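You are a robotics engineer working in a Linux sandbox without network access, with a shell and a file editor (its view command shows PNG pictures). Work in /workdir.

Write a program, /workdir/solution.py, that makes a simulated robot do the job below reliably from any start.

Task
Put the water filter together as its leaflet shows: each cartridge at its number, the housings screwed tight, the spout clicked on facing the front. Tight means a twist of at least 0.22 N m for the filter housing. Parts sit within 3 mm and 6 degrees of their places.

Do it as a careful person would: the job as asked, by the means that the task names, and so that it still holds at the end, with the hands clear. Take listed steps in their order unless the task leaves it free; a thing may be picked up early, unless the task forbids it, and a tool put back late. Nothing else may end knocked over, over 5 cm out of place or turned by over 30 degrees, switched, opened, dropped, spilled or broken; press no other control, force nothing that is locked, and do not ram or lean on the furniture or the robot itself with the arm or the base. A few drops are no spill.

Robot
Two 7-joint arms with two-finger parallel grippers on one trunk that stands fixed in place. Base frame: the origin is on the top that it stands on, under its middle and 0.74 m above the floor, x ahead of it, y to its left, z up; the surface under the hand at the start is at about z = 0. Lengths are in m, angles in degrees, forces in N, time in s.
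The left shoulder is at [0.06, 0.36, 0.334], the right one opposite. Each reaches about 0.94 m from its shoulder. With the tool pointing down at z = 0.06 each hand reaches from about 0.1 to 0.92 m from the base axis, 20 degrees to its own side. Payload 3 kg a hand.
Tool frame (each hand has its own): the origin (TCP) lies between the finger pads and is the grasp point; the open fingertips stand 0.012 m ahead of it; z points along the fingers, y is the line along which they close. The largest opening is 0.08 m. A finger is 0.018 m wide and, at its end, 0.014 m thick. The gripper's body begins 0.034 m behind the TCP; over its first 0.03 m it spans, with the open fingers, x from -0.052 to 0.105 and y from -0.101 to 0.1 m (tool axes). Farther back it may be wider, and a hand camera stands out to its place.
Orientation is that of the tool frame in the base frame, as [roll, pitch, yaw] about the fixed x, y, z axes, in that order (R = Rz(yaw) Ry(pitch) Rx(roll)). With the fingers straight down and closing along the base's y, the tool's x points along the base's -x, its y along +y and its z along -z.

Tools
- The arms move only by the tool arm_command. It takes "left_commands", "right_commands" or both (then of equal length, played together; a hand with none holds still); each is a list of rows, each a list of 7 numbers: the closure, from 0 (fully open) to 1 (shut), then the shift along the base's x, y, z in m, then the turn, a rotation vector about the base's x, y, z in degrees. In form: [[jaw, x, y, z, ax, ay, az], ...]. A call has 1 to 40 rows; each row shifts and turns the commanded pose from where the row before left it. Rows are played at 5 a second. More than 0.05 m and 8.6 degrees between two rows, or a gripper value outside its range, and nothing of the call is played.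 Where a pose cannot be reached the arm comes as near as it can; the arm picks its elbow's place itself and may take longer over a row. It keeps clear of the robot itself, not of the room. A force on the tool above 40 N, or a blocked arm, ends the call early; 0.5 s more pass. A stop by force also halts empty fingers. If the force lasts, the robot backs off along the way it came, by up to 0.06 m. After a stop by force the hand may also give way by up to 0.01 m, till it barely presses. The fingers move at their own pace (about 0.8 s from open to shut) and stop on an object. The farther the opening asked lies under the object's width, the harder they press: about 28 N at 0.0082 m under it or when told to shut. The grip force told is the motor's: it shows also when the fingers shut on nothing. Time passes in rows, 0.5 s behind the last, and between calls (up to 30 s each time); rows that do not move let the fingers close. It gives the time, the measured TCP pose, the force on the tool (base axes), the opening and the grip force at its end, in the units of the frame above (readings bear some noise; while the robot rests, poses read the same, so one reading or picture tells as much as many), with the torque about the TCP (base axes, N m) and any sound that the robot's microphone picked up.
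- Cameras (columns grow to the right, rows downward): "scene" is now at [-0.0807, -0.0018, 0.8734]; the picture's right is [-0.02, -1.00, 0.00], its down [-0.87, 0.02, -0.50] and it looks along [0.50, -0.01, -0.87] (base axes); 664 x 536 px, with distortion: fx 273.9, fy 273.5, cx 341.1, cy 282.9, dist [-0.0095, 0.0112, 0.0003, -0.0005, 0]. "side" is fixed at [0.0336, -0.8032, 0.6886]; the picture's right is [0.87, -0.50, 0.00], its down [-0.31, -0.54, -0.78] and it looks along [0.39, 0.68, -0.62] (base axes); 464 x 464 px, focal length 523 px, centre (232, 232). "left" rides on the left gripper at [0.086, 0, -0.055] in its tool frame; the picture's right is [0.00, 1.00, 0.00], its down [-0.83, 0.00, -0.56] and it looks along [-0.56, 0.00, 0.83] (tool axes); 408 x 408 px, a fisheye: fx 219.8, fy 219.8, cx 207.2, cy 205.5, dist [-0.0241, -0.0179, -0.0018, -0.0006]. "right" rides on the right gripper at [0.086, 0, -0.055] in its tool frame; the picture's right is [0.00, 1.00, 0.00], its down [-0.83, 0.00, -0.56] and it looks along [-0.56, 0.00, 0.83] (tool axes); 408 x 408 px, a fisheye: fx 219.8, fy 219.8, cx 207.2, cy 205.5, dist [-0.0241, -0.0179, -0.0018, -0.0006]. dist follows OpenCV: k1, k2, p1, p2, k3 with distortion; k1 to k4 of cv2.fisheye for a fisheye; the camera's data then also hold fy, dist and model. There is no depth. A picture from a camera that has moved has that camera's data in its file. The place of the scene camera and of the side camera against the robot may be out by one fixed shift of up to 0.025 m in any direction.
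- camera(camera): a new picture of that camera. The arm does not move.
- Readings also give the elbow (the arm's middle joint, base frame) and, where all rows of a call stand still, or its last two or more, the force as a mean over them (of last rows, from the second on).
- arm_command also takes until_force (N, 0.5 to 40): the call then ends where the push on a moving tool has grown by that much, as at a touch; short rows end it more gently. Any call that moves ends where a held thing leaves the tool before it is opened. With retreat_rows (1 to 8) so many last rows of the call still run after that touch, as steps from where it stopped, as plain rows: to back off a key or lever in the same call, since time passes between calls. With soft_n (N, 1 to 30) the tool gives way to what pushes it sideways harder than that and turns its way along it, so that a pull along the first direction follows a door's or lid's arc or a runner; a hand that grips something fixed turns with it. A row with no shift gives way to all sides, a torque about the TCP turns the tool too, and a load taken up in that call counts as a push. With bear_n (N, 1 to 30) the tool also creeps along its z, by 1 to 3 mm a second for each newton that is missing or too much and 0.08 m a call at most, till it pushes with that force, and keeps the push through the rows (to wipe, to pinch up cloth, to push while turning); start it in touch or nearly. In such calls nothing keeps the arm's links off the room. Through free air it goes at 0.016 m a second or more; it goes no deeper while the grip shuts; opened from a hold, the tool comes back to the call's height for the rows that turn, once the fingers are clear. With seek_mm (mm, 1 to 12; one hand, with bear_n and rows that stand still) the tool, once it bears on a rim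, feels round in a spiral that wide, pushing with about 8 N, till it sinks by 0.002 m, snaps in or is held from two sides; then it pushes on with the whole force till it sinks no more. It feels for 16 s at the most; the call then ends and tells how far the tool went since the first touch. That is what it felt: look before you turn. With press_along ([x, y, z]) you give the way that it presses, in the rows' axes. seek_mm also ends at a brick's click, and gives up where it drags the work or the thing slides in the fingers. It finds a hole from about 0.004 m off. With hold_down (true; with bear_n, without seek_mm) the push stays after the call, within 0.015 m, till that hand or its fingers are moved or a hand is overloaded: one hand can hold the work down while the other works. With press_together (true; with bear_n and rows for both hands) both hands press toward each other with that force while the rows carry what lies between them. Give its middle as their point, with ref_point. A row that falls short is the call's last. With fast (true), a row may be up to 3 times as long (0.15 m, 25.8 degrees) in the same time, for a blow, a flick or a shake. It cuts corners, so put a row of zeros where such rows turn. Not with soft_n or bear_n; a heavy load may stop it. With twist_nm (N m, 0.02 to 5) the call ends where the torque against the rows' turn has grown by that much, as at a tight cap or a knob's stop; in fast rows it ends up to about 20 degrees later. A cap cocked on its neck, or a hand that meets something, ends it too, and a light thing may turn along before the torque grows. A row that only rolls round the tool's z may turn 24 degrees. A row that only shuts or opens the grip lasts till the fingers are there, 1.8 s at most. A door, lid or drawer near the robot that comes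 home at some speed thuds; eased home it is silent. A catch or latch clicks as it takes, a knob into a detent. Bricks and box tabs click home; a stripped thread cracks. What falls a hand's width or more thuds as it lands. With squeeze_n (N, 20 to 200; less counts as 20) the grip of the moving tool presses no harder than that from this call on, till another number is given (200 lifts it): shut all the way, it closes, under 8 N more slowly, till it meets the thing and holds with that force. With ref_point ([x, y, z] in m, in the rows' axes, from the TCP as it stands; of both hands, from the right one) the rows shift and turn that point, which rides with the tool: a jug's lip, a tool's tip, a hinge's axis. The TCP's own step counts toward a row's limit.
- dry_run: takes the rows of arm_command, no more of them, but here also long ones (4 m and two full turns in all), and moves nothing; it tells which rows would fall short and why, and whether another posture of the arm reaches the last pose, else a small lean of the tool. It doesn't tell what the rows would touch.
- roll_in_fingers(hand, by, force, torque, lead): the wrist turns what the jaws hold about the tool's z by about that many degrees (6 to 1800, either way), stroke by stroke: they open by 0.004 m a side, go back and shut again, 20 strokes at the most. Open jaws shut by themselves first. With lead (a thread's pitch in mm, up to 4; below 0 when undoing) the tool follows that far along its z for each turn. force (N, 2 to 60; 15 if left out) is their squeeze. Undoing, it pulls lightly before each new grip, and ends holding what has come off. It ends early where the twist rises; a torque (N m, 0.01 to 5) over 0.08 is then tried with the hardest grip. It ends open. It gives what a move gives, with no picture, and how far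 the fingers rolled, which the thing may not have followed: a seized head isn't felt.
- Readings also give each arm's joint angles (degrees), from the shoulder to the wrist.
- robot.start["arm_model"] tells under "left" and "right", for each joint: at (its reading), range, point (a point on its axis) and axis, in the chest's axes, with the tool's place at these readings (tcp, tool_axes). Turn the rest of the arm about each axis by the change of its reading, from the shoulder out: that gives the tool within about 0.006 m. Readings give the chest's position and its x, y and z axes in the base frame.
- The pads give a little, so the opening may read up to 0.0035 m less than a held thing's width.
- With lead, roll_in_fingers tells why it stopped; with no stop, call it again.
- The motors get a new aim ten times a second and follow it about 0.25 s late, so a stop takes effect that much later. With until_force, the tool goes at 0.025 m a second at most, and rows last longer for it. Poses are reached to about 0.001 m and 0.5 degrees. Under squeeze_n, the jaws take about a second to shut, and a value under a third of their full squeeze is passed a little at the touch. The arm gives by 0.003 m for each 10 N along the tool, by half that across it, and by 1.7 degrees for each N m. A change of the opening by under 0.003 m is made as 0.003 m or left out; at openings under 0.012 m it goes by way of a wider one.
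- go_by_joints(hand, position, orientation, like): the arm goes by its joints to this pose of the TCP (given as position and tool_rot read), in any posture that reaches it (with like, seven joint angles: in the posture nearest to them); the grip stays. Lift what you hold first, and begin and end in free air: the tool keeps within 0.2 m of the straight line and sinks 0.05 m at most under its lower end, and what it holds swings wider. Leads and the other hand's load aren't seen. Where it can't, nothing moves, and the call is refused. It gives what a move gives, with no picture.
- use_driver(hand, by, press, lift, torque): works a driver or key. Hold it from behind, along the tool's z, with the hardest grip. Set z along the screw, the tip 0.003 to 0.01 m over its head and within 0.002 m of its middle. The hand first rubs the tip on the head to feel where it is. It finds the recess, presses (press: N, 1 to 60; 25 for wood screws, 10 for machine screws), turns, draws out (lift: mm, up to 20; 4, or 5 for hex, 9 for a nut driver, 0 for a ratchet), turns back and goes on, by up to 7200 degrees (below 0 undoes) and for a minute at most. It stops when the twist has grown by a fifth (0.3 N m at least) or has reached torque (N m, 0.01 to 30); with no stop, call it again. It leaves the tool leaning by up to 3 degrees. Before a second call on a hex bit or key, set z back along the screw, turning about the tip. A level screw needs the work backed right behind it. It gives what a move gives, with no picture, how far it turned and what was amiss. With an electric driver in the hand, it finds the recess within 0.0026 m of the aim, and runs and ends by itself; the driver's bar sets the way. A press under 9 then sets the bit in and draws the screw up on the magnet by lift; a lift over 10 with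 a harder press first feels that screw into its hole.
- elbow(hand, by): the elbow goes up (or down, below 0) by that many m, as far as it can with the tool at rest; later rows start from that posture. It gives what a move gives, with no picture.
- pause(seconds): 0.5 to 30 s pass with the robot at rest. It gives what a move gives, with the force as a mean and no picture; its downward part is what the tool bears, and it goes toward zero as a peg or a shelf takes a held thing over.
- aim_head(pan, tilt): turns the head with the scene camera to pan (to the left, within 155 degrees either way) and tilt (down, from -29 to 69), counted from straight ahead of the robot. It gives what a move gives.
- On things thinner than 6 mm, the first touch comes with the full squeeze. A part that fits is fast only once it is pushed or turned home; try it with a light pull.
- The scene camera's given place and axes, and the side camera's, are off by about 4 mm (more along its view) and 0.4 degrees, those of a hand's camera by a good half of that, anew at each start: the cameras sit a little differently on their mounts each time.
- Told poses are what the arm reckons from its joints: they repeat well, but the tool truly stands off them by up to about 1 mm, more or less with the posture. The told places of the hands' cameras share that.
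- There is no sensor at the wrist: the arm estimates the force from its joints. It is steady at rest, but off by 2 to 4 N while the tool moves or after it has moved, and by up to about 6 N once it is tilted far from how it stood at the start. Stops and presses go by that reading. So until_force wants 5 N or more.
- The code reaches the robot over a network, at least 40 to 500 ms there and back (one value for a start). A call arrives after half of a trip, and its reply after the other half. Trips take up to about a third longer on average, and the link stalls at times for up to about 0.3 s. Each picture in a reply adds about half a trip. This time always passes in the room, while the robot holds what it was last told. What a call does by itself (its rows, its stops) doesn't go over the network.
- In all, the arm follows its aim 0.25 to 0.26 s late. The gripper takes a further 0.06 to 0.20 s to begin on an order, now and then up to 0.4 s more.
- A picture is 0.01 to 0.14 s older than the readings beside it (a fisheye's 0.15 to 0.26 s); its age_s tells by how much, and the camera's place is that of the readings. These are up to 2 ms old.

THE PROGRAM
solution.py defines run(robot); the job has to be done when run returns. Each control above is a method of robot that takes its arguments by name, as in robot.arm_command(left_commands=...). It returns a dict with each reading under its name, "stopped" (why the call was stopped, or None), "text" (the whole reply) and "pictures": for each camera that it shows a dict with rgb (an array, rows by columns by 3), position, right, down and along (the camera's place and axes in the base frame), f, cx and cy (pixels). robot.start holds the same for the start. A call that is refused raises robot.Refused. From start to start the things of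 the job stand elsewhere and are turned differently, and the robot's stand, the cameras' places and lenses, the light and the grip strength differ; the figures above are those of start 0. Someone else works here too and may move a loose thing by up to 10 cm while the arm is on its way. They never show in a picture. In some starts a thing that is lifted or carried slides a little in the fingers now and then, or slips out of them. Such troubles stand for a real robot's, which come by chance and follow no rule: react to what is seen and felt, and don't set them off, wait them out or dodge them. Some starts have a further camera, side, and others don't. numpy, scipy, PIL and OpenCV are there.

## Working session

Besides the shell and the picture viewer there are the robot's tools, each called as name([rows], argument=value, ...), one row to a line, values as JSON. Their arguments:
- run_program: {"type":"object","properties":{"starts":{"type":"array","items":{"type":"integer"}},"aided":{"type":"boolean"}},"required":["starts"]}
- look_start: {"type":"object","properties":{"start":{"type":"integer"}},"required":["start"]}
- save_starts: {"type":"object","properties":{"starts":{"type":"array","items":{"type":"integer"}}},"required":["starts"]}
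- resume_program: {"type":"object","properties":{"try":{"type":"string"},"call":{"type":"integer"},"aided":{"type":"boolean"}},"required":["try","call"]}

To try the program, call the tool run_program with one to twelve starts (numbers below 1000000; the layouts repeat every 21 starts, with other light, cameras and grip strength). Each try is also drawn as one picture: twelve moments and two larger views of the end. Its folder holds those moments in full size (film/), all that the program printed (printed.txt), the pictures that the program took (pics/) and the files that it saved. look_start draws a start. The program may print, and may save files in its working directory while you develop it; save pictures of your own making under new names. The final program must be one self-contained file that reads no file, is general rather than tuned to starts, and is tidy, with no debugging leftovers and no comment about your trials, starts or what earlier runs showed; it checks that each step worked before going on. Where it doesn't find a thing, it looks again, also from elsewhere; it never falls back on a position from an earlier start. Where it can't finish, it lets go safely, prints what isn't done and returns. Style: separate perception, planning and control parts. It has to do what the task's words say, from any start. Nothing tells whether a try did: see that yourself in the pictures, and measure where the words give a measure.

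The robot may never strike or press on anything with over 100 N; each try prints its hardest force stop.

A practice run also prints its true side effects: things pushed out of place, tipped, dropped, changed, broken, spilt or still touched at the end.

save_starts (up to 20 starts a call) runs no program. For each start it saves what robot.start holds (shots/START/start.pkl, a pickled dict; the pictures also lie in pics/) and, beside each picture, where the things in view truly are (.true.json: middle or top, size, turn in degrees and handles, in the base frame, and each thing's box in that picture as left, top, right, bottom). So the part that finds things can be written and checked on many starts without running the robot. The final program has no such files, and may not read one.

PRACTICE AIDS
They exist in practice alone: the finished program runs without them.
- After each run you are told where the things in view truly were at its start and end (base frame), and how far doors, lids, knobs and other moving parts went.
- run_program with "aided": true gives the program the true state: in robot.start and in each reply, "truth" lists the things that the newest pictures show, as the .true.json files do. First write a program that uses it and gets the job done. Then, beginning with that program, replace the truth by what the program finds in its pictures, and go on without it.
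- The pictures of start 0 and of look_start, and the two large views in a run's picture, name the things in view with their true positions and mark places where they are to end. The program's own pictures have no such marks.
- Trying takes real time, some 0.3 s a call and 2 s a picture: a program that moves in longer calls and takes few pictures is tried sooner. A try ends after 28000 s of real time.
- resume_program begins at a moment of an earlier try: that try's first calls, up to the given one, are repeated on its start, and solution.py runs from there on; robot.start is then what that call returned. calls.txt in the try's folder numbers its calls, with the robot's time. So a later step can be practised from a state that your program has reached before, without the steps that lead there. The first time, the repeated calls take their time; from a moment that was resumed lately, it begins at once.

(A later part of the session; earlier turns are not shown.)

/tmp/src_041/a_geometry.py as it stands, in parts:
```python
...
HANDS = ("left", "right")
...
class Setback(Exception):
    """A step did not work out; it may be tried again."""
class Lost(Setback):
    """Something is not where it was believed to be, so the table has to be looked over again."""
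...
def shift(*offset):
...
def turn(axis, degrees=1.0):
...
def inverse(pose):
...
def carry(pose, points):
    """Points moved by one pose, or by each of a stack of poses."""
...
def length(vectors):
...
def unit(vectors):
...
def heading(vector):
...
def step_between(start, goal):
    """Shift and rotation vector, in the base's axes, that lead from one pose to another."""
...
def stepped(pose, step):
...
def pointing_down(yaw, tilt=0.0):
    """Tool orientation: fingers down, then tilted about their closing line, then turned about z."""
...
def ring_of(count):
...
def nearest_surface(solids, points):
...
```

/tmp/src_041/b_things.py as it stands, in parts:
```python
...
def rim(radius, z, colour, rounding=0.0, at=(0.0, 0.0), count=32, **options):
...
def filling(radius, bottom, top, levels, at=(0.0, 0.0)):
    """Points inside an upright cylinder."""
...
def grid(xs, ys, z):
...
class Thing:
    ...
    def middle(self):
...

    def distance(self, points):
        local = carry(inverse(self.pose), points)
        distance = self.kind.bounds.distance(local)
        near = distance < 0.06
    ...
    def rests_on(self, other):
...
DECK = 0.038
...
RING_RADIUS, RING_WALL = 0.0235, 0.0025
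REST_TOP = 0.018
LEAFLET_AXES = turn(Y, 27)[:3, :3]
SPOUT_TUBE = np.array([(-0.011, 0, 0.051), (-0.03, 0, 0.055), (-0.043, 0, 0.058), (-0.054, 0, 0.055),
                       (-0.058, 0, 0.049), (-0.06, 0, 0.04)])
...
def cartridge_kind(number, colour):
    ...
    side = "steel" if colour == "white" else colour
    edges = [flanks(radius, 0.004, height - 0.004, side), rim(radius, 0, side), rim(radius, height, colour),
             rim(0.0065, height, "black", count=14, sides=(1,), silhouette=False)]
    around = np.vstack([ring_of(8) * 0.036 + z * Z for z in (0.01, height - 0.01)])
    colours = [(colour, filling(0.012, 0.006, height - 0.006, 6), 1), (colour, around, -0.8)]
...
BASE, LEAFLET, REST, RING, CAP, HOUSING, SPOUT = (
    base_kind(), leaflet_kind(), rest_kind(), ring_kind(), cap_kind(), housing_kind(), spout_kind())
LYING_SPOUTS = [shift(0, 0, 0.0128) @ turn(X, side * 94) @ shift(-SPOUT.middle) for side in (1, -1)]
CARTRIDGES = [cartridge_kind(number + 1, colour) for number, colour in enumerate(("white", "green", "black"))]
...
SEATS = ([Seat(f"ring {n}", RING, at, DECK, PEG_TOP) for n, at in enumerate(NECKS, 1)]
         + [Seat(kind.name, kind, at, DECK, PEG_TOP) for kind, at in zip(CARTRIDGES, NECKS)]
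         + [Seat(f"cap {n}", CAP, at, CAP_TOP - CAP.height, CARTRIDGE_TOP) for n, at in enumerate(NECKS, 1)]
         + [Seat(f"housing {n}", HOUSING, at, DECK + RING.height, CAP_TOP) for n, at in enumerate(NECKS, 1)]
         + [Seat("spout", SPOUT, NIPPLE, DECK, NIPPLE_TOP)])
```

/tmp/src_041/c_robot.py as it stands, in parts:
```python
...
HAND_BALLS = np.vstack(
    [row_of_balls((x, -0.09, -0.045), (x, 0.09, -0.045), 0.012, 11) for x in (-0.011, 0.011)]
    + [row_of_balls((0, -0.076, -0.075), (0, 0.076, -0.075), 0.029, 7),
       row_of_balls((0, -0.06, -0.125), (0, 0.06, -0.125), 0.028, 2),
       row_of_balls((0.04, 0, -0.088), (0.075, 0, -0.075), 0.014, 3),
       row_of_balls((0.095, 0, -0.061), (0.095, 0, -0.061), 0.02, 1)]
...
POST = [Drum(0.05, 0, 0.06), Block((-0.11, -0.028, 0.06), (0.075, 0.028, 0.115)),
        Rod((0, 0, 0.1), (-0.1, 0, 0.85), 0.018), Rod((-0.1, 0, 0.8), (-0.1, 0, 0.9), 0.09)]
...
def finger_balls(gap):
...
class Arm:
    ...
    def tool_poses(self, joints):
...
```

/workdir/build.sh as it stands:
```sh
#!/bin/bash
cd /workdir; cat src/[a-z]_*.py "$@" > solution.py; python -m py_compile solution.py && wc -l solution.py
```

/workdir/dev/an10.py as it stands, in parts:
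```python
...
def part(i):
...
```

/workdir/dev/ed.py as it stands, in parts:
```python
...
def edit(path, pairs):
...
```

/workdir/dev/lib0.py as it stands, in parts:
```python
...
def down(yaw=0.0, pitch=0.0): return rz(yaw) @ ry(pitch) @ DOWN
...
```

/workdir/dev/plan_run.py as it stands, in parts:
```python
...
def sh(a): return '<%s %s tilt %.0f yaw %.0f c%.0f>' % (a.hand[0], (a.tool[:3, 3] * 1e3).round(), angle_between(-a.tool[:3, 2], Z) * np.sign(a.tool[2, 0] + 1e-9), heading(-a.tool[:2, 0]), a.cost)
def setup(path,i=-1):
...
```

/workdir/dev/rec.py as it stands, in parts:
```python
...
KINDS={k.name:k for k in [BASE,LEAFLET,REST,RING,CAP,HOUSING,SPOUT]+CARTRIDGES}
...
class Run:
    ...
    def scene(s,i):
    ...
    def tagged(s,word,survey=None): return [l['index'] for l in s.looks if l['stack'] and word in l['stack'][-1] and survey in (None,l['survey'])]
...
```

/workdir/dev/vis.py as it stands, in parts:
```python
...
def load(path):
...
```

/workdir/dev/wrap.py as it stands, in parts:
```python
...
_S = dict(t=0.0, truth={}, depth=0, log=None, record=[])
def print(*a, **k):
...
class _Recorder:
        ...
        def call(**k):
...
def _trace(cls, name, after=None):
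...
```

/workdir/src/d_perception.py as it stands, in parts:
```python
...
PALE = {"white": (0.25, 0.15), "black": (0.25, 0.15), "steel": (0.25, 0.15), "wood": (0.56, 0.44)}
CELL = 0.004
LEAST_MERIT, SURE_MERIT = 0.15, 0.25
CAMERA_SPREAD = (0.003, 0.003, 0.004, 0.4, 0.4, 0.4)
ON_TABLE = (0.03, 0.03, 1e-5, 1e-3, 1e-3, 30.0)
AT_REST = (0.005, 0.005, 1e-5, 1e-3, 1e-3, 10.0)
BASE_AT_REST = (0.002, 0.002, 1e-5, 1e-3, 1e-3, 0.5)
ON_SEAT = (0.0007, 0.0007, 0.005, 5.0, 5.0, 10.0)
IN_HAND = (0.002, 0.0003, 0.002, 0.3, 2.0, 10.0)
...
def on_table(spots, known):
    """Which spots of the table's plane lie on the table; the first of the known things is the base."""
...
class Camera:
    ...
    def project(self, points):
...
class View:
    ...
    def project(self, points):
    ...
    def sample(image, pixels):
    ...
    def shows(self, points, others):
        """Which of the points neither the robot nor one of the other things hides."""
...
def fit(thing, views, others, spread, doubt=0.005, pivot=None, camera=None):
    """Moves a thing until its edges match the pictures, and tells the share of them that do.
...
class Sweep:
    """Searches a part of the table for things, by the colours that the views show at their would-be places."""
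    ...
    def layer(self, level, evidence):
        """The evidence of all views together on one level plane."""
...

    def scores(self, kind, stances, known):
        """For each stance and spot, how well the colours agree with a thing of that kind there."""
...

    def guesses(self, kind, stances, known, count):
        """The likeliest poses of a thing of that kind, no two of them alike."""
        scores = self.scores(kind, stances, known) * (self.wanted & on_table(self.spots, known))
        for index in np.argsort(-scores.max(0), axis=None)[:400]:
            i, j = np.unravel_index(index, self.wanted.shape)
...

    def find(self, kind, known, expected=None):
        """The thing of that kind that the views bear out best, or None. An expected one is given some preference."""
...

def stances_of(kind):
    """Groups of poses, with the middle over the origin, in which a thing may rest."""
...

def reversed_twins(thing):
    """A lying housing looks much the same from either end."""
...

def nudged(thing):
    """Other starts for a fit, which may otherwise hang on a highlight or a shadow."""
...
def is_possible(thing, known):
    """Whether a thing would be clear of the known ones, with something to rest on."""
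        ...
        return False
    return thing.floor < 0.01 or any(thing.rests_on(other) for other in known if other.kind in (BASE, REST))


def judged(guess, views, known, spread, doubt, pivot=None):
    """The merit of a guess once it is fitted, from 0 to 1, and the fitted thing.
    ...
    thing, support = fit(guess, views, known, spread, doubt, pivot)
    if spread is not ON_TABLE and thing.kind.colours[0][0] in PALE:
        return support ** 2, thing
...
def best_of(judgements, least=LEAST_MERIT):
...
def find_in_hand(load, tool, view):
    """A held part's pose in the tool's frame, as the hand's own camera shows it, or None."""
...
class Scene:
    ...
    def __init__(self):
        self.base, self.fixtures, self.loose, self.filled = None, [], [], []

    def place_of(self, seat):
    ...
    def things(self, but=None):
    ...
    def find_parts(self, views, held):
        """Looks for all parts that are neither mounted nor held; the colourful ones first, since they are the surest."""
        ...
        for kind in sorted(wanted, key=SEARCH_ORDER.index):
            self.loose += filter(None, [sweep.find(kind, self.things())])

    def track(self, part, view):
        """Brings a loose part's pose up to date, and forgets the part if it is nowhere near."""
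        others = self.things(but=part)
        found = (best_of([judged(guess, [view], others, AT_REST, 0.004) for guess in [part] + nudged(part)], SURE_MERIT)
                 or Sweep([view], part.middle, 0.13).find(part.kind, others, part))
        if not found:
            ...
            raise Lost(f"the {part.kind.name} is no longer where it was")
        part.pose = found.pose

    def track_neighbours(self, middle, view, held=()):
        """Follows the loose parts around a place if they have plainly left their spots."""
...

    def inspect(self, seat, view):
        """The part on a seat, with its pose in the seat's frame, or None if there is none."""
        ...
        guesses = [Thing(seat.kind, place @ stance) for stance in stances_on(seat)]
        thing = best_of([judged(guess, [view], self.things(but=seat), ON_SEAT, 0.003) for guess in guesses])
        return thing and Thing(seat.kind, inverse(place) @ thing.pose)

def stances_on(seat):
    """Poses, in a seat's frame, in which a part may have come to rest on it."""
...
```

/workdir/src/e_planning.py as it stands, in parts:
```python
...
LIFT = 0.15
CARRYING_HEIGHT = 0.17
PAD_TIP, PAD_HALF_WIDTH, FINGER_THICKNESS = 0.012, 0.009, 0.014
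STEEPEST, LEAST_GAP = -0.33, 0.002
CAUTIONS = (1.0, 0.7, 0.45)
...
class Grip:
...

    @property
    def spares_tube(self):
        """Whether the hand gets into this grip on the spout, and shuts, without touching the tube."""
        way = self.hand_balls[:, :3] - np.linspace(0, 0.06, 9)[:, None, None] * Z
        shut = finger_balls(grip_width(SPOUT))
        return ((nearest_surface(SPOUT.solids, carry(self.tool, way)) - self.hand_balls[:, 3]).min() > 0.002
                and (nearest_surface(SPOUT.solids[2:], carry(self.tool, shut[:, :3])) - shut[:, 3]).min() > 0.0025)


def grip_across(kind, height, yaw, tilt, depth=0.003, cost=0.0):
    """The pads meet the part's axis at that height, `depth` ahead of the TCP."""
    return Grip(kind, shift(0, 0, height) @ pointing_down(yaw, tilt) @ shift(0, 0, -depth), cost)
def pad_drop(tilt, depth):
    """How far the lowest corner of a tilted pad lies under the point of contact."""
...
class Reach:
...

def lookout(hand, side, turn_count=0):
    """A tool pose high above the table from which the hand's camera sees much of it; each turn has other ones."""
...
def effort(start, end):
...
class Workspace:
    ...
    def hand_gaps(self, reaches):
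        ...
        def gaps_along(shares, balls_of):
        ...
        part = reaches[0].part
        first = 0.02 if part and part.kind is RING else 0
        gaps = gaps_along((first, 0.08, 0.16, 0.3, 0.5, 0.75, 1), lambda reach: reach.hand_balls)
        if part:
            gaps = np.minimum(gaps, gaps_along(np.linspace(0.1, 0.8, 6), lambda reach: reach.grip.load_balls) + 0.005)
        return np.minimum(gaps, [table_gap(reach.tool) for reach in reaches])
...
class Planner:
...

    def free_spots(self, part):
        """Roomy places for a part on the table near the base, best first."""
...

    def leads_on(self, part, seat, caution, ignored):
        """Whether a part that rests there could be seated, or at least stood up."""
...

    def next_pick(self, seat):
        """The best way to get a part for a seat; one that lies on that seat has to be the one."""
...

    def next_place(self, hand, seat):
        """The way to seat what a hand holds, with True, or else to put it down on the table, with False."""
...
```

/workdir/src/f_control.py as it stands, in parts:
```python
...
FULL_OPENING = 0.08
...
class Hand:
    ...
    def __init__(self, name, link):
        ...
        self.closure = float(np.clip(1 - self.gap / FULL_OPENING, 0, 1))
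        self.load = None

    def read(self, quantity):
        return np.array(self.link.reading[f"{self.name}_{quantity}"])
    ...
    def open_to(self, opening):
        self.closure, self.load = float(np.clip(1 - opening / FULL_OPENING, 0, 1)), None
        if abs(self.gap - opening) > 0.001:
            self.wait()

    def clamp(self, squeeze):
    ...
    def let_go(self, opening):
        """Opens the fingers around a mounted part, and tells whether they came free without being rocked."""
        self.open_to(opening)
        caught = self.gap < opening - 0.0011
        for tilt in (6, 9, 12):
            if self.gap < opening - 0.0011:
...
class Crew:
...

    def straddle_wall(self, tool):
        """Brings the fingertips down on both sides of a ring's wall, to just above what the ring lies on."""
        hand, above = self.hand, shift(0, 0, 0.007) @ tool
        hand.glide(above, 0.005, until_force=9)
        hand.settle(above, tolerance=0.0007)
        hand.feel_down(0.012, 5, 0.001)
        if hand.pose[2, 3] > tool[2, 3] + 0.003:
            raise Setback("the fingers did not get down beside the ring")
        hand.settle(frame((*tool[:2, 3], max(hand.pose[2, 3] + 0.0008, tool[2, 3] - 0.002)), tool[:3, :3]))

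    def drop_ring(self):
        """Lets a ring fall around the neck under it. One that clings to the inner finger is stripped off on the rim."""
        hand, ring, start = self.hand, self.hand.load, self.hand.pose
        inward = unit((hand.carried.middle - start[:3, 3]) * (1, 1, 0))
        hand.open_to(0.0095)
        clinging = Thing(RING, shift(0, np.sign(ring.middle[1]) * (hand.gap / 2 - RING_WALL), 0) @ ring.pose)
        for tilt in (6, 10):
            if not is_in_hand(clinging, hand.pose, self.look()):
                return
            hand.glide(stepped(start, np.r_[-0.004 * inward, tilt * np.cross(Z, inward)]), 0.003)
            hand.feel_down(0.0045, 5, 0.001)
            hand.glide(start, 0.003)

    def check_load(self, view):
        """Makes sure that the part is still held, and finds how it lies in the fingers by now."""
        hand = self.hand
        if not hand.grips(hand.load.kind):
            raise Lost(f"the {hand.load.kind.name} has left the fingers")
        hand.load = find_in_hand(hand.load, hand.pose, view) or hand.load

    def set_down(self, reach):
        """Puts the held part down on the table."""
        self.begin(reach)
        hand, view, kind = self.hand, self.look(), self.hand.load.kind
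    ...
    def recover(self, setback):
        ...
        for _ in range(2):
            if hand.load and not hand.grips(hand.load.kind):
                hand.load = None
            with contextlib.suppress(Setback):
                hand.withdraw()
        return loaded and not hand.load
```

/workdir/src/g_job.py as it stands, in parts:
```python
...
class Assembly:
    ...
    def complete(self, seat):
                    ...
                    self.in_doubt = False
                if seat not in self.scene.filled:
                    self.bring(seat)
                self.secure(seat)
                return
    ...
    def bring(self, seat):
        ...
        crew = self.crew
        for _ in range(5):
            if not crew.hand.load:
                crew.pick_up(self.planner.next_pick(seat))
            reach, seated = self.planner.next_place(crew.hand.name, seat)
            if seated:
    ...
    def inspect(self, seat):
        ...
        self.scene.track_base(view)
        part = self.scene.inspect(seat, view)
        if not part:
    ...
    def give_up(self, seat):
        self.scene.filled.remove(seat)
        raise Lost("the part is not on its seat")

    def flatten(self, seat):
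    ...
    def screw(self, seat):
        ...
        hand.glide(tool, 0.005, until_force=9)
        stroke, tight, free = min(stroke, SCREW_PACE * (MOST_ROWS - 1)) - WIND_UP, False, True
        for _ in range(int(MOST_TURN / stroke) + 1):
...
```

View /workdir/v/a.png

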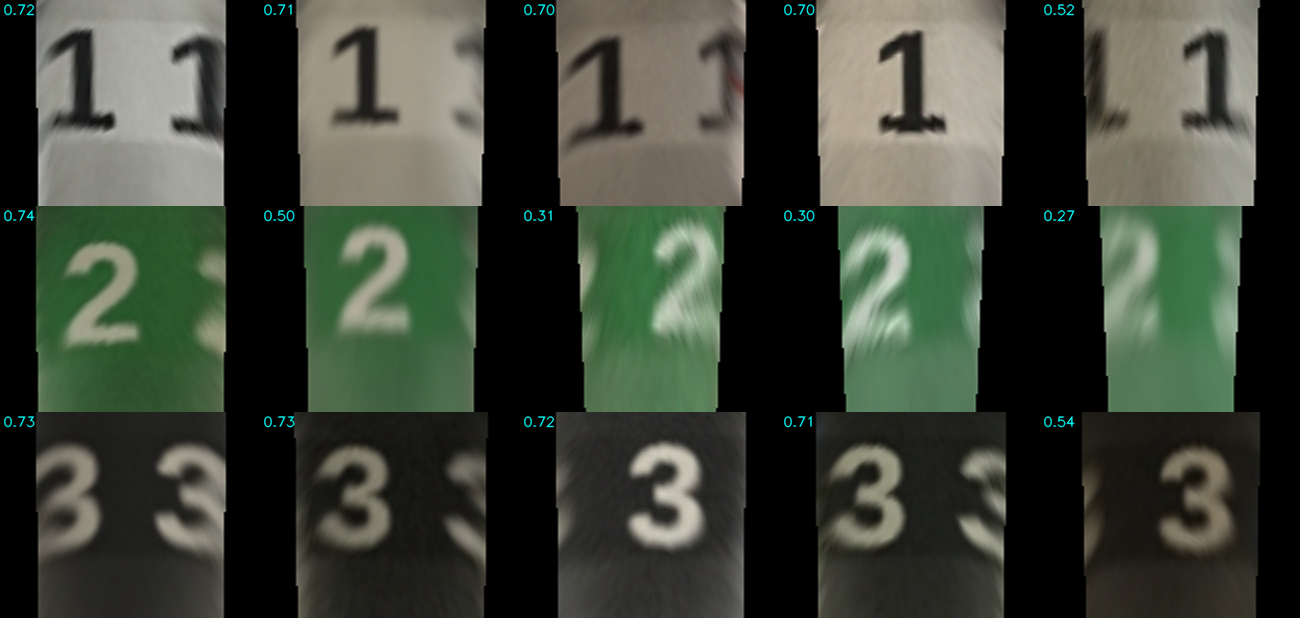

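```bash
cd /workdir && cat > /tmp/e2.py <<'EOF'
exec(open('/workdir/dev/ed.py').read())
edit('/workdir/src/f_control.py', [
('''        if abs(self.gap - opening) > 0.001:
            self.wait()
''', '''        return self.wait() if abs(self.gap - opening) > 0.001 else None
'''),
('''        self.open_to(opening)
        caught = self.gap < opening - 0.0011
''', '''        caught = self.open_to(opening) or self.gap < opening - 0.0011
'''),
('''        self.load = None

    def read''', '''        self.load = None

    def read'''),
(('    def straddle_wall', '    def drop_ring'), '''    def straddle_wall(self, tool):
        """Brings the fingertips down on both sides of a ring's wall, to just above what the ring lies on."""
        hand, above = self.hand, tool @ shift(0, 0, -0.007)
        hand.glide(above, 0.005, until_force=9)
        hand.settle(above, tolerance=0.0007)
        touched = hand.play(hand.steps_to(tool @ shift(0, 0, 0.005), 0.001), until_force=5)
        short = carry(inverse(hand.pose), tool[:3, 3])[2]
        if short > 0.003:
            raise Setback("the fingers did not get down beside the ring")
        hand.settle(tool @ shift(0, 0, min(-short - 0.0008, 0.002) if touched else 0.001))

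    def rake(self, reach):
        """Draws a part that no hand can get round into the open, with the shut fingertips."""
        hand = self.hands[reach.hand]
        hand.open_to(0.0)
        self.begin(reach)
        self.follow_part(reach)
        hand.glide(shift(0, 0, 0.01) @ reach.tool, 0.005, until_force=9)
        hand.feel_down(0.013, 7, 0.001)
        hand.play(hand.steps_to(shift(reach.way_out) @ hand.pose, 0.003), until_force=15)
        hand.glide(shift(reach.way_in) @ hand.pose)
        self.mishap = hand.pose[:3, 3]
        self.survey()

'''),
('''            if hand.load and not hand.grips(hand.load.kind):
                hand.load = None
''', '''            if hand.load and not hand.grips(hand.load.kind):
                self.scene.fallen.add(hand.load.kind)
                hand.load = None
'''),
('''            raise Lost(f"the {hand.load.kind.name} has left the fingers")
        hand.load = find_in_hand(hand.load, hand.pose, view) or hand.load
''', '''            raise Lost(f"the {hand.load.kind.name} has left the fingers")
        hand.load = find_in_hand(hand.load, hand.pose, view) or hand.load
        if hand.load.kind in self.scene.fallen and is_reversed(hand.carried, [view], []):
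            hand.load = hand.load.reversed()
            raise Setback(f"the {hand.load.kind.name} is held the wrong way round")
'''),
])
edit('/workdir/src/g_job.py', [
("stroke, tight, free = min(stroke, SCREW_PACE * (MOST_ROWS - 1)) - WIND_UP, False, True", "stroke, tight, free = min(stroke, SCREW_PACE * (MOST_ROWS - 1)), False, True"),
('''        for _ in range(5):
            if not crew.hand.load:
                crew.pick_up(self.planner.next_pick(seat))
''', '''        for _ in range(6):
            if seat in self.scene.filled:
                return None
            if not crew.hand.load:
                reach = self.planner.next_pick(seat)
                if not reach.grip:
                    crew.rake(reach)
                    continue
                crew.pick_up(reach)
'''),
('''                if seat not in self.scene.filled:
                    self.bring(seat)
''', '''                self.bring(seat)
'''),
('''        self.scene.filled.remove(seat)
''', '''        self.scene.filled.remove(seat)
        self.scene.fallen.add(seat.kind)
'''),
('part = self.scene.inspect(seat, view)', 'part = self.scene.inspect(seat, [view])'),
])
edit('/workdir/src/b_things.py', [
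('''    def distance(self, points):
        local = carry(inverse(self.pose), points)
''', '''    @property
    def is_askew(self):
        return min(abs(self.lean - lean) for lean in (0, 90, SPOUT_LEAN, 180)) > 0.1

    def reversed(self):
        """The thing in the same place with its ends swapped."""
        return Thing(self.kind, self.pose @ self.kind.inverted)

    def distance(self, points):
        local = carry(inverse(self.pose), points)
'''),
('REST_TOP = 0.018\n', 'REST_TOP = 0.018\nSPOUT_LEAN = 94\n'),
('turn(X, side * 94)', 'turn(X, side * SPOUT_LEAN)'),
('''rim(radius, height, colour),
             rim(0.0065, height, "black", count=14, sides=(1,), silhouette=False)]
''', '''rim(radius, height, colour)]
    edges += [rim(0.0065, z, "black", count=14, sides=(side,), silhouette=False) for z, side in ((height, 1), (0, -1))]
'''),
])
edit('/workdir/src/d_perception.py', [
('AT_REST = (0.005, 0.005, 1e-5, 1e-3, 1e-3, 10.0)\n', 'AT_REST = (0.005, 0.005, 1e-5, 1e-3, 1e-3, 10.0)\nASKEW = (0.006, 0.006, 0.004, 12.0, 12.0, 12.0)\n'),
('LEAST_MERIT, SURE_MERIT = 0.15, 0.25', 'LEAST_MERIT, SURE_MERIT, BEYOND_DOUBT = 0.15, 0.25, 0.6'),
(('    def scores(self', '    def guesses(self'), '''    def scores(self, colours, stances, known):
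        """For each stance and spot, how well the views agree with coloured points there."""
        evidence = {colour: [view.evidence(colour, known) for view in self.views] for colour, _, _ in colours}
        least_seen = 0.7 * np.sqrt(len(self.views)) * sum(max(weight, 0) for _, _, weight in colours)
        layers, maps, (rows, columns), margin = {}, [], self.wanted.shape, 65
        for stance in stances:
            found, seen = np.zeros((2, rows, columns), np.float32)
            for colour, points, weight in colours:
                for i, j, level in np.round(carry(stance, points) / CELL).astype(int) + (margin, margin, 0):
                    if (colour, level) not in layers:
                        layers[colour, level] = np.pad(np.moveaxis(self.layer(level, evidence[colour]), -1, 0),
                                                       ((0, 0), (margin, margin), (margin, margin)))
                    window = layers[colour, level][:, i:i + rows, j:j + columns] / len(points)
                    found += weight * window[0]
                    seen += max(weight, 0) * window[1]
            maps.append(found / np.maximum(seen, least_seen))
        return np.array(maps) * (self.wanted & on_table(self.spots, known))

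'''),
('        scores = self.scores(kind, stances, known) * (self.wanted & on_table(self.spots, known))\n', '        scores = self.scores(kind.colours, stances, known)\n'),
(('    def find(self, kind', 'def stances_of'), '''    def askew(self, kind, known):
        """Judged guesses for a thing that leans on something, around the place where its colour shows most."""
        heights = np.arange(0.01, 0.16, 0.008)
        blobs = self.scores([(kind.colours[0][0], filling(0.012, -0.004, 0.004, 2), 1)], [shift(z * Z) for z in heights], known)
        level, i, j = np.unravel_index(np.argmax(blobs), blobs.shape)
        near, found = Sweep(self.views, self.spots[i, j], 0.045), []
        for attitudes in attitudes_of(kind):
            stances = [shift(z * Z - attitude[:3, :3] @ kind.middle) @ attitude
                       for z in heights[level] + np.arange(-8, 9) * CELL for attitude in attitudes]
            stances = [stance for stance in stances if Thing(kind, stance).floor > -0.004]
            for guess in near.guesses(kind, stances, known, 1) if stances else []:
                found.append(judged(judged(guess, self.views, known, ASKEW, 0.008)[1], self.views, known, ASKEW, 0.004))
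        return [(0.85 * merit, thing) for merit, thing in found if is_possible(thing, known)]

    def find(self, kind, known, expected=None, fallen=False):
        """The thing of that kind that the views bear out best, or None. An expected one is given some preference."""
        count = 4 if kind.colours[0][0] in PALE else 2
        guesses = [guess for stances in stances_of(kind) for guess in self.guesses(kind, stances, known, count)]
        guesses += [guess.reversed() for guess in guesses if kind is HOUSING and 45 < guess.lean < 135]
        found = [judged(guess, self.views, known, ON_TABLE, 0.008) for guess in guesses]
        if best_of(found):
            found += [judged(guess, self.views, known, ON_TABLE, 0.004) for guess in nudged(best_of(found))]
        if expected:
            merit, thing = judged(expected, self.views, known, ON_TABLE, 0.004)
            found.append((1.5 * merit, thing))
        if fallen and kind.symmetric and not best_of(found, BEYOND_DOUBT):
            found += self.askew(kind, known)
        thing = best_of(found)
        return thing.reversed() if thing and fallen and is_reversed(thing, self.views, known) else thing


'''),
(('def reversed_twins', 'def nudged'), '''def attitudes_of(kind):
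    """Orientations of a round thing, in groups of the same lean."""
    return [[turn(Z, yaw) @ turn(Y, lean) for yaw in np.linspace(0, 360, int(18 * np.sin(np.radians(lean))) + 2)[1:]]
            for lean in range(0, 181 if kind is HOUSING else 91, 15)]


def is_reversed(thing, views, known):
    """Whether a cartridge's printed number, which sits nearer to its top, shows nearer to its foot."""
    if thing.kind not in CARTRIDGES:
        return False
    spokes, steps = ring_of(60), []
    for view, levels in itertools.product(views, (NUMBER_TOP, thing.kind.height - NUMBER_TOP)):
        points = carry(thing.pose, spokes * thing.kind.radius + levels[:, None, None] * Z)
        sight = view.pose[:3, 3] - points
        usable = (np.sum(unit(sight) * (spokes @ thing.pose[:3, :3].T), -1) > 0.3) & (length(sight) < 0.35)
        usable &= view.shows(points.reshape(-1, 3), known).reshape(usable.shape)
        shades = np.log(view.sample(view.rgb.mean(-1), view.project(points)) + 0.05)
        bends = np.abs(np.roll(shades, 2, 1) - 2 * shades + np.roll(shades, -2, 1))
        steps.append(bends[usable & np.roll(usable, 2, 1) & np.roll(usable, -2, 1)])
    upper, lower = np.concatenate(steps[::2]), np.concatenate(steps[1::2])
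    return min(len(upper), len(lower)) > 20 and lower.mean() > 1.5 * upper.mean() + 0.02


'''),
('''    return thing.floor < 0.01 or any(thing.rests_on(other) for other in known if other.kind in (BASE, REST))
''', '''    return thing.floor < 0.008 or nearest_surface(known, carry(thing.pose, thing.kind.skin)).min() < 0.008
'''),
('    if spread is not ON_TABLE and thing.kind', '    if spread not in (ON_TABLE, ASKEW) and thing.kind'),
('        self.base, self.fixtures, self.loose, self.filled = None, [], [], []\n', '        self.base, self.fixtures, self.loose, self.filled, self.fallen = None, [], [], [], set()\n'),
('''            self.loose += filter(None, [sweep.find(kind, self.things())])
''', '''            part = sweep.find(kind, self.things(), fallen=kind in self.fallen)
            seats = [seat for seat in self.open_seats() if seat.kind is kind and kind in self.fallen
                     and (sits_on(part, self.place_of(seat)) if part else self.inspect(seat, views))]
            if seats:
                self.filled.append(seats[0])
            elif part:
                self.loose.append(part)

    def open_seats(self):
        """The seats on which a falling part could have come to rest as it should."""
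        empty = [seat for seat in SEATS if seat not in self.filled]
        return [seat for seat in empty if seat.kind is empty[0].kind]
'''),
('''        others = self.things(but=part)
        found = (best_of([judged(guess, [view], others, AT_REST, 0.004) for guess in [part] + nudged(part)], SURE_MERIT)
''', '''        others, spread = self.things(but=part), ASKEW if part.is_askew else AT_REST
        found = (best_of([judged(guess, [view], others, spread, 0.004) for guess in [part] + nudged(part)], SURE_MERIT)
'''),
('''        part.pose = found.pose

    def track_neighbours''', '''        part.pose = (found.reversed() if part.kind in self.fallen and is_reversed(found, [view], others) else found).pose

    def track_neighbours'''),
('    def inspect(self, seat, view):', '    def inspect(self, seat, views):'),
('judged(guess, [view], self.things(but=seat), ON_SEAT, 0.003)', 'judged(guess, views, self.things(but=seat), ON_SEAT, 0.003)'),
('''def stances_on(seat):''', '''def sits_on(part, place):
    """Whether a part has come to rest on a seat so that it only needs working down."""
    x, y, z = carry(inverse(place), part.middle) - part.kind.middle
    return np.hypot(x, y) < 0.007 and -0.004 < z < 0.02 and part.lean < (35 if part.kind is RING else 12)


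def stances_on(seat):'''),
])
edit('/workdir/src/b_things.py', [('SPOUT_LEAN = 94\n', 'SPOUT_LEAN = 94\nNUMBER_TOP = np.array([0.056, 0.058, 0.06, 0.062])\n')])
edit('/workdir/src/e_planning.py', [
('''def lookout(hand''', '''def raking_reaches(part, way):
    """Ways for the shut fingertips to come down on or behind a part and to draw it along; the lower the better."""
    balls, reaches = np.vstack([HAND_BALLS, finger_balls(0.0)]), []
    rear, top = ((carry(part.pose, part.kind.skin) - part.middle) @ np.c_[-unit(way), Z]).max(0) + (0, part.middle[2])
    drops = np.arange(0, top - part.floor, 0.001)
    for behind, yaw, tilt in itertools.product(np.linspace(0, rear + 0.018, 6), range(0, 360, 45), (0, 25, -25)):
        tool = shift(*(part.middle - behind * unit(way))[:2], top + pad_drop(tilt, 0) + 0.001) @ pointing_down(heading(way) + yaw, tilt)
        gaps = part.distance((carry(tool, balls[:, :3]) - drops[:, None, None] * Z).reshape(-1, 3)).reshape(len(drops), -1)
        touches = gaps < balls[:, 3]
        depth = np.argmax(np.r_[touches.any(1)[:-1], True])
        if not touches[depth, :len(HAND_BALLS)].any():
            cost = 4 * abs(tilt) + 300 * (1 - depth / len(drops)) + 100 * (yaw % 90 > 0)
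            reaches.append(Reach(shift(-drops[depth] * Z) @ tool, LIFT * Z, way, balls, cost, part=part))
    return reaches


def lookout(hand'''),
('''        first = 0.02 if part and part.kind is RING else 0
''', '''        first = 0.02 if part and part.kind is RING and reaches[0].grip else 0
'''),
('        if part:\n            gaps = np.minimum(gaps, gaps_along(np.linspace', '        if part and reaches[0].grip:\n            gaps = np.minimum(gaps, gaps_along(np.linspace'),
(('    def free_spots(self', '    def leads_on'), '''    def room_at(self, spots, part):
        """How far spots are from all but a part, and from where the arms cannot work."""
        return np.min([nearest_surface(self.scene.things(but=part) + POST, spots),
                       nearest_surface([arm.pedestal for arm in self.arms.values()], spots) - 0.08], axis=0)

    def spot_costs(self, spots, part):
        return 0.15 * length(spots - self.scene.base.middle) - np.minimum(self.room_at(spots, part), 0.12)

    def free_spots(self, part):
        """Roomy places for a part on the table near the base, best first."""
        spots, chosen = grid(np.arange(0.16, 0.6, 0.02), np.arange(-0.5, 0.51, 0.02), 0.01), []
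        spots = spots[self.room_at(spots, part) > 0.07]
        for spot in spots[np.argsort(self.spot_costs(spots, part))] * (1, 1, 0):
            if len(chosen) < 6 and all(length(spot - other) > 0.08 for other in chosen):
                chosen.append(spot)
        return chosen

'''),
(('    def next_pick(self', '    def next_place'), '''    def raking(self, part):
        """The best way to draw a part a little way towards more room."""
        others, skin = self.scene.things(but=part) + POST, carry(part.pose, part.kind.skin)
        least = min(nearest_surface(others, skin).min(), 0.003) - 0.002
        ways = [way for way in RAKE_LENGTH * ring_of(16)
                if all(nearest_surface(others, skin + share * way).min() > least for share in (0.15, 0.3, 0.6, 1))]
        ways.sort(key=lambda way: self.spot_costs(part.middle[None] + way, part)[0])
        for way in ways[:7] if part.lean > 45 or part.kind.height < 0.05 else []:
            reaches = raking_reaches(part, way)
            found = (cheapest(self.best(hand, reaches, caution, [part]) for hand in HANDS) for caution in CAUTIONS[1:])
            reach = next(filter(None, found), None)
            if reach:
                return reach
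        return None

    def next_pick(self, seat):
        """The best way to get a part for a seat, or at least to get at it; one that lies on the base has to be the one."""
        parts, self.seatings = [part for part in self.scene.loose if part.kind is seat.kind], {}
        parts = [part for part in parts if part.floor > DECK - 0.005] or parts
        for plan, caution in by_preference((self.direct_pick, self.staged_pick, self.relaid_pick, self.clearing_pick)):
            pick = cheapest(plan(part, seat, caution) for part in parts)
            if pick:
                return pick
        reach = cheapest(map(self.raking, parts))
        if not reach:
            raise Lost(f"no {seat.kind.name} is within reach")
        return reach

'''),
('CARRYING_HEIGHT = 0.17\n', 'CARRYING_HEIGHT = 0.17\nRAKE_LENGTH = 0.05\n'),
])
EOF
python3 /tmp/e2.py && grep -n "kind.weight" src/*.py && cat > dev/q23.py <<'EOF'
exec(open('/workdir/dev/rec.py').read())
import collections
res=collections.Counter()
for run in ['runs/041_start%d'%k for k in (3,4,6,9,11,12,13)]+['runs/037_start%d'%k for k in (0,2,5,7,8,10)]:
    r=Run(run)
    for l in r.looks:
        i=l['index']
        if l['stack'] and 'cartridge' in l['stack'][-1] and l['stack'][-1].startswith(('insert','pick_up')):
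            k=KINDS[l['stack'][-1].split(' ',1)[1]]; sc=r.scene(i); t=[x for x in sc.loose+r.held(i) if x.kind is k][0]; v=r.view(i)
            o=[x for x in sc.things() if x is not t]
            if l['held']: t=Thing(k,l['tool']@(find_in_hand(Thing(k,inverse(l['tool'])@t.pose),l['tool'],v) or Thing(k,inverse(l['tool'])@t.pose)).pose)
            else: t=fit(t,[v],o,AT_REST,0.004)[0]
            res[k.name,bool(l['held']),bool(is_reversed(t,[v],o)),bool(is_reversed(t.reversed(),[v],o))]+=1
    del r
for k in sorted(res): print(k,res[k])
EOF
OPENBLAS_NUM_THREADS=1 timeout 550 python3 dev/q23.py
```

```text
src/d_perception.py:159:    return score / weights, sight.max() / thing.kind.weight
('cartridge 1', False, False, False) 22
('cartridge 1', False, False, True) 4
('cartridge 1', True, False, False) 9
('cartridge 1', True, False, True) 30
('cartridge 2', False, False, False) 22
('cartridge 2', False, False, True) 4
('cartridge 2', True, False, False) 33
('cartridge 2', True, False, True) 6
('cartridge 3', False, False, False) 24
('cartridge 3', False, False, True) 4
('cartridge 3', True, False, False) 15
('cartridge 3', True, False, True) 24
```

```bash
cd /workdir && cat > dev/drop.py <<'EOF'


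# ---------------------------------------------------------------- practice only: lets parts fall on purpose
_D = dict(phase=None, done=set(), seat=None, rng=None)
_trace(Crew, 'rake')
def _fall(hand, way, pace):
    way = unit(way) * pace; shut = hand.closure; wide = float(np.clip(1 - (hand.gap + 0.018) / FULL_OPENING, 0, 1))
    at = hand.carried.middle; kind = hand.load.kind.name
    hand.link.call('arm_command', **{hand.name + '_commands': [[c, *map(float, way), 0, 0, 0] for c in (wide, wide, wide)]})
    hand.wait(3); hand.closure = wide; hand.wait(3); hand.closure = shut; hand.wait()
    print('DROP', _D['phase'], kind, 'at', at * 1e3); _D['phase'] = None
    raise Setback('dropped on purpose')
_glide, _hop, _complete = Hand.glide, Hand.hop, Assembly.complete
def _glide2(s, goal, pace=STEADY, **o):
    way = goal[:3, 3] - s.pose[:3, 3]
    if s.load and (_D['phase'] == 'lift' and way[2] > 0.1 or _D['phase'] == 'down' and way[2] < -0.03 and _S['stack'][-1].startswith('insert')):
        share = _D['rng'].uniform(0.15, 0.8) if way[2] > 0 else _D['rng'].uniform(0, 1 - 0.03 / length(way))
        _glide(s, stepped(s.pose, share * step_between(s.pose, goal)), pace); _fall(s, way, min(pace, 0.008 if way[2] < 0 else 1))
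    _glide(s, goal, pace, **o)
def _hop2(s, joints, splits=2):
    if s.load and _D['phase'] == 'travel':
        if effort(s.joints, joints) > LONGEST_HOP and _D['rng'].random() < 0.5: _hop(s, (s.joints + joints) / 2)
        phase, _D['phase'] = _D['phase'], None
        _hop(s, s.joints + _D['rng'].uniform(0.2, 0.8) * (joints - s.joints)); _D['phase'] = phase
        _fall(s, (s.arm.tool_poses(joints)[0][:3, 3] - s.pose[:3, 3]) * (1, 1, 0), 0.012)
    _hop(s, joints, splits)
def _complete2(s, seat):
    if _D['rng'] is None: _D['rng'] = np.random.default_rng(int(abs(s.crew.hands['left'].pose[:3, 3] @ (1e4, 3e4, 7e4))) + _SEED)
    _D['phase'] = _D['rng'].choice(['lift', 'travel', 'down'], p=(0.4, 0.35, 0.25))
    try: _complete(s, seat)
    except Setback as e:
        print('SKIP', seat.name, e); s.in_doubt = True; _D['phase'] = None
        if s.crew.hand.load: s.finish()
        if seat not in s.scene.filled: s.scene.filled.append(seat)
Hand.glide, Hand.hop, Assembly.complete = _glide2, _hop2, _complete2
ATTEMPTS, _SEED = 6, 0
EOF
./build.sh dev/wrap.py dev/drop.py && cat > dev/q24.py <<'EOF'
exec(open('/workdir/dev/rec.py').read())
r=Run('runs/041_start1')
for n in (2,3):
    idx=r.tagged('survey',n); vs=[r.view(i) for i in idx]; sc=r.scene(idx[-1]); sc.fallen={RING}
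    t0=time.process_time(); sc.find_parts(vs,[]); print(n,time.process_time()-t0,[s.name for s in sc.filled],[(t.middle,round(t.lean)) for t in sc.loose if t.kind is RING])
exec(open('/workdir/dev/plan_run.py').read().split("if __name__")[0]) if 0 else None
EOF
OPENBLAS_NUM_THREADS=1 timeout 300 python3 dev/q24.py; cat dev/plan_run.py | head -30
```

```text
2364 solution.py
2 17.742642624000002 ['ring 1'] [(array([0.306, 0.333, 0.021]), 0), (array([0.378, 0.333, 0.021]), 0)]
3 20.885855179999997 ['ring 1'] [(array([0.377, 0.332, 0.021]), 0), (array([0.305, 0.332, 0.021]), 0)]
# the planner on a scene that a run has recorded:  plan_run.py run [look index | -1] [seat count]
exec(open('/workdir/dev/rec.py').read())
class FH:
    def __init__(s,n,start): s.arm=Arm(n,start); s.load=None; s.gap=0.05; s.name=n
def sh(a): return '<%s %s tilt %.0f yaw %.0f c%.0f>' % (a.hand[0], (a.tool[:3, 3] * 1e3).round(), angle_between(-a.tool[:3, 2], Z) * np.sign(a.tool[2, 0] + 1e-9), heading(-a.tool[:2, 0]), a.cost)
def setup(path,i=-1):
    R=Run(path); i=R.looks[i]['index'] if i<0 else i; sc=R.scene(i); H={n:FH(n,R.record[0][2]) for n in HANDS}; P=Planner(sc,H)
    for n in HANDS: H[n].joints=P.parking[n]
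    return R,sc,H,P
def play(sc,H,P,count=13):
    for seat in [s for s in SEATS if s not in sc.filled][:count]:
        t0=time.time(); line=[]
        try:
            for k in range(5):
                r=P.next_pick(seat); h=H[r.hand]
                for n in HANDS:
                    if n!=r.hand: H[n].joints=P.parking[n]
                n1=len(P.route(r.hand,r.joints)); h.joints=r.joints; sc.loose.remove(r.part); h.load=Thing(r.part.kind,inverse(r.grip.tool))
                p,seated=P.next_place(r.hand,seat); n2=len(P.route(r.hand,p.joints)); h.joints=p.joints; h.load=None
                line.append('%s%s %s%d -> %s%d'%(r.part.kind.name,' LYING' if r.part.lean>45 else '',sh(r),n1,sh(p),n2))
                if seated: break
                sc.loose.append(Thing(r.part.kind,p.target)); line[-1]+=" STAGED" if p.target[2,2]>0.5 else " RELAID"
        except Setback as e: line.append('FAIL %s'%e); [setattr(h,'load',None) for h in H.values()]
        sc.filled.append(seat)
        print('  ',seat.name,'%.1fs'%(time.time()-t0),'\n        '.join(line),flush=True)
if __name__=='__main__' and len(sys.argv)>1:
    R,sc,H,P=setup(sys.argv[1],int(sys.argv[2]) if len(sys.argv)>2 else -1); play(sc,H,P,int(sys.argv[3]) if len(sys.argv)>3 else 13)
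```

```bash
cd /workdir && cat > dev/q25.py <<'EOF'
import sys; sys.argv=sys.argv[:1]
exec(open('/workdir/dev/plan_run.py').read())
R,sc,H,P=setup('runs/041_start4')
seat=[s for s in SEATS if s not in sc.filled][0]
for k in range(3):
    t0=time.time(); r=P.next_pick(seat); print(sh(r),r.grip is None,r.way_out,r.part.middle,time.time()-t0)
    if r.grip: break
    r.part.pose=shift(r.way_out*0.5)@r.part.pose
EOF
OPENBLAS_NUM_THREADS=1 timeout 500 python3 dev/q25.py
```

```text
<r [ 406. -123.   61.] tilt 0 yaw 157 c410> True [ 0.046 -0.019  0.   ] [ 0.406 -0.123  0.026] 15.908411502838135
<r [ 429. -128.   29.] tilt -20 yaw 97 c374> False [ 0.032 -0.045  0.15 ] [ 0.429 -0.133  0.026] 12.868726968765259
```

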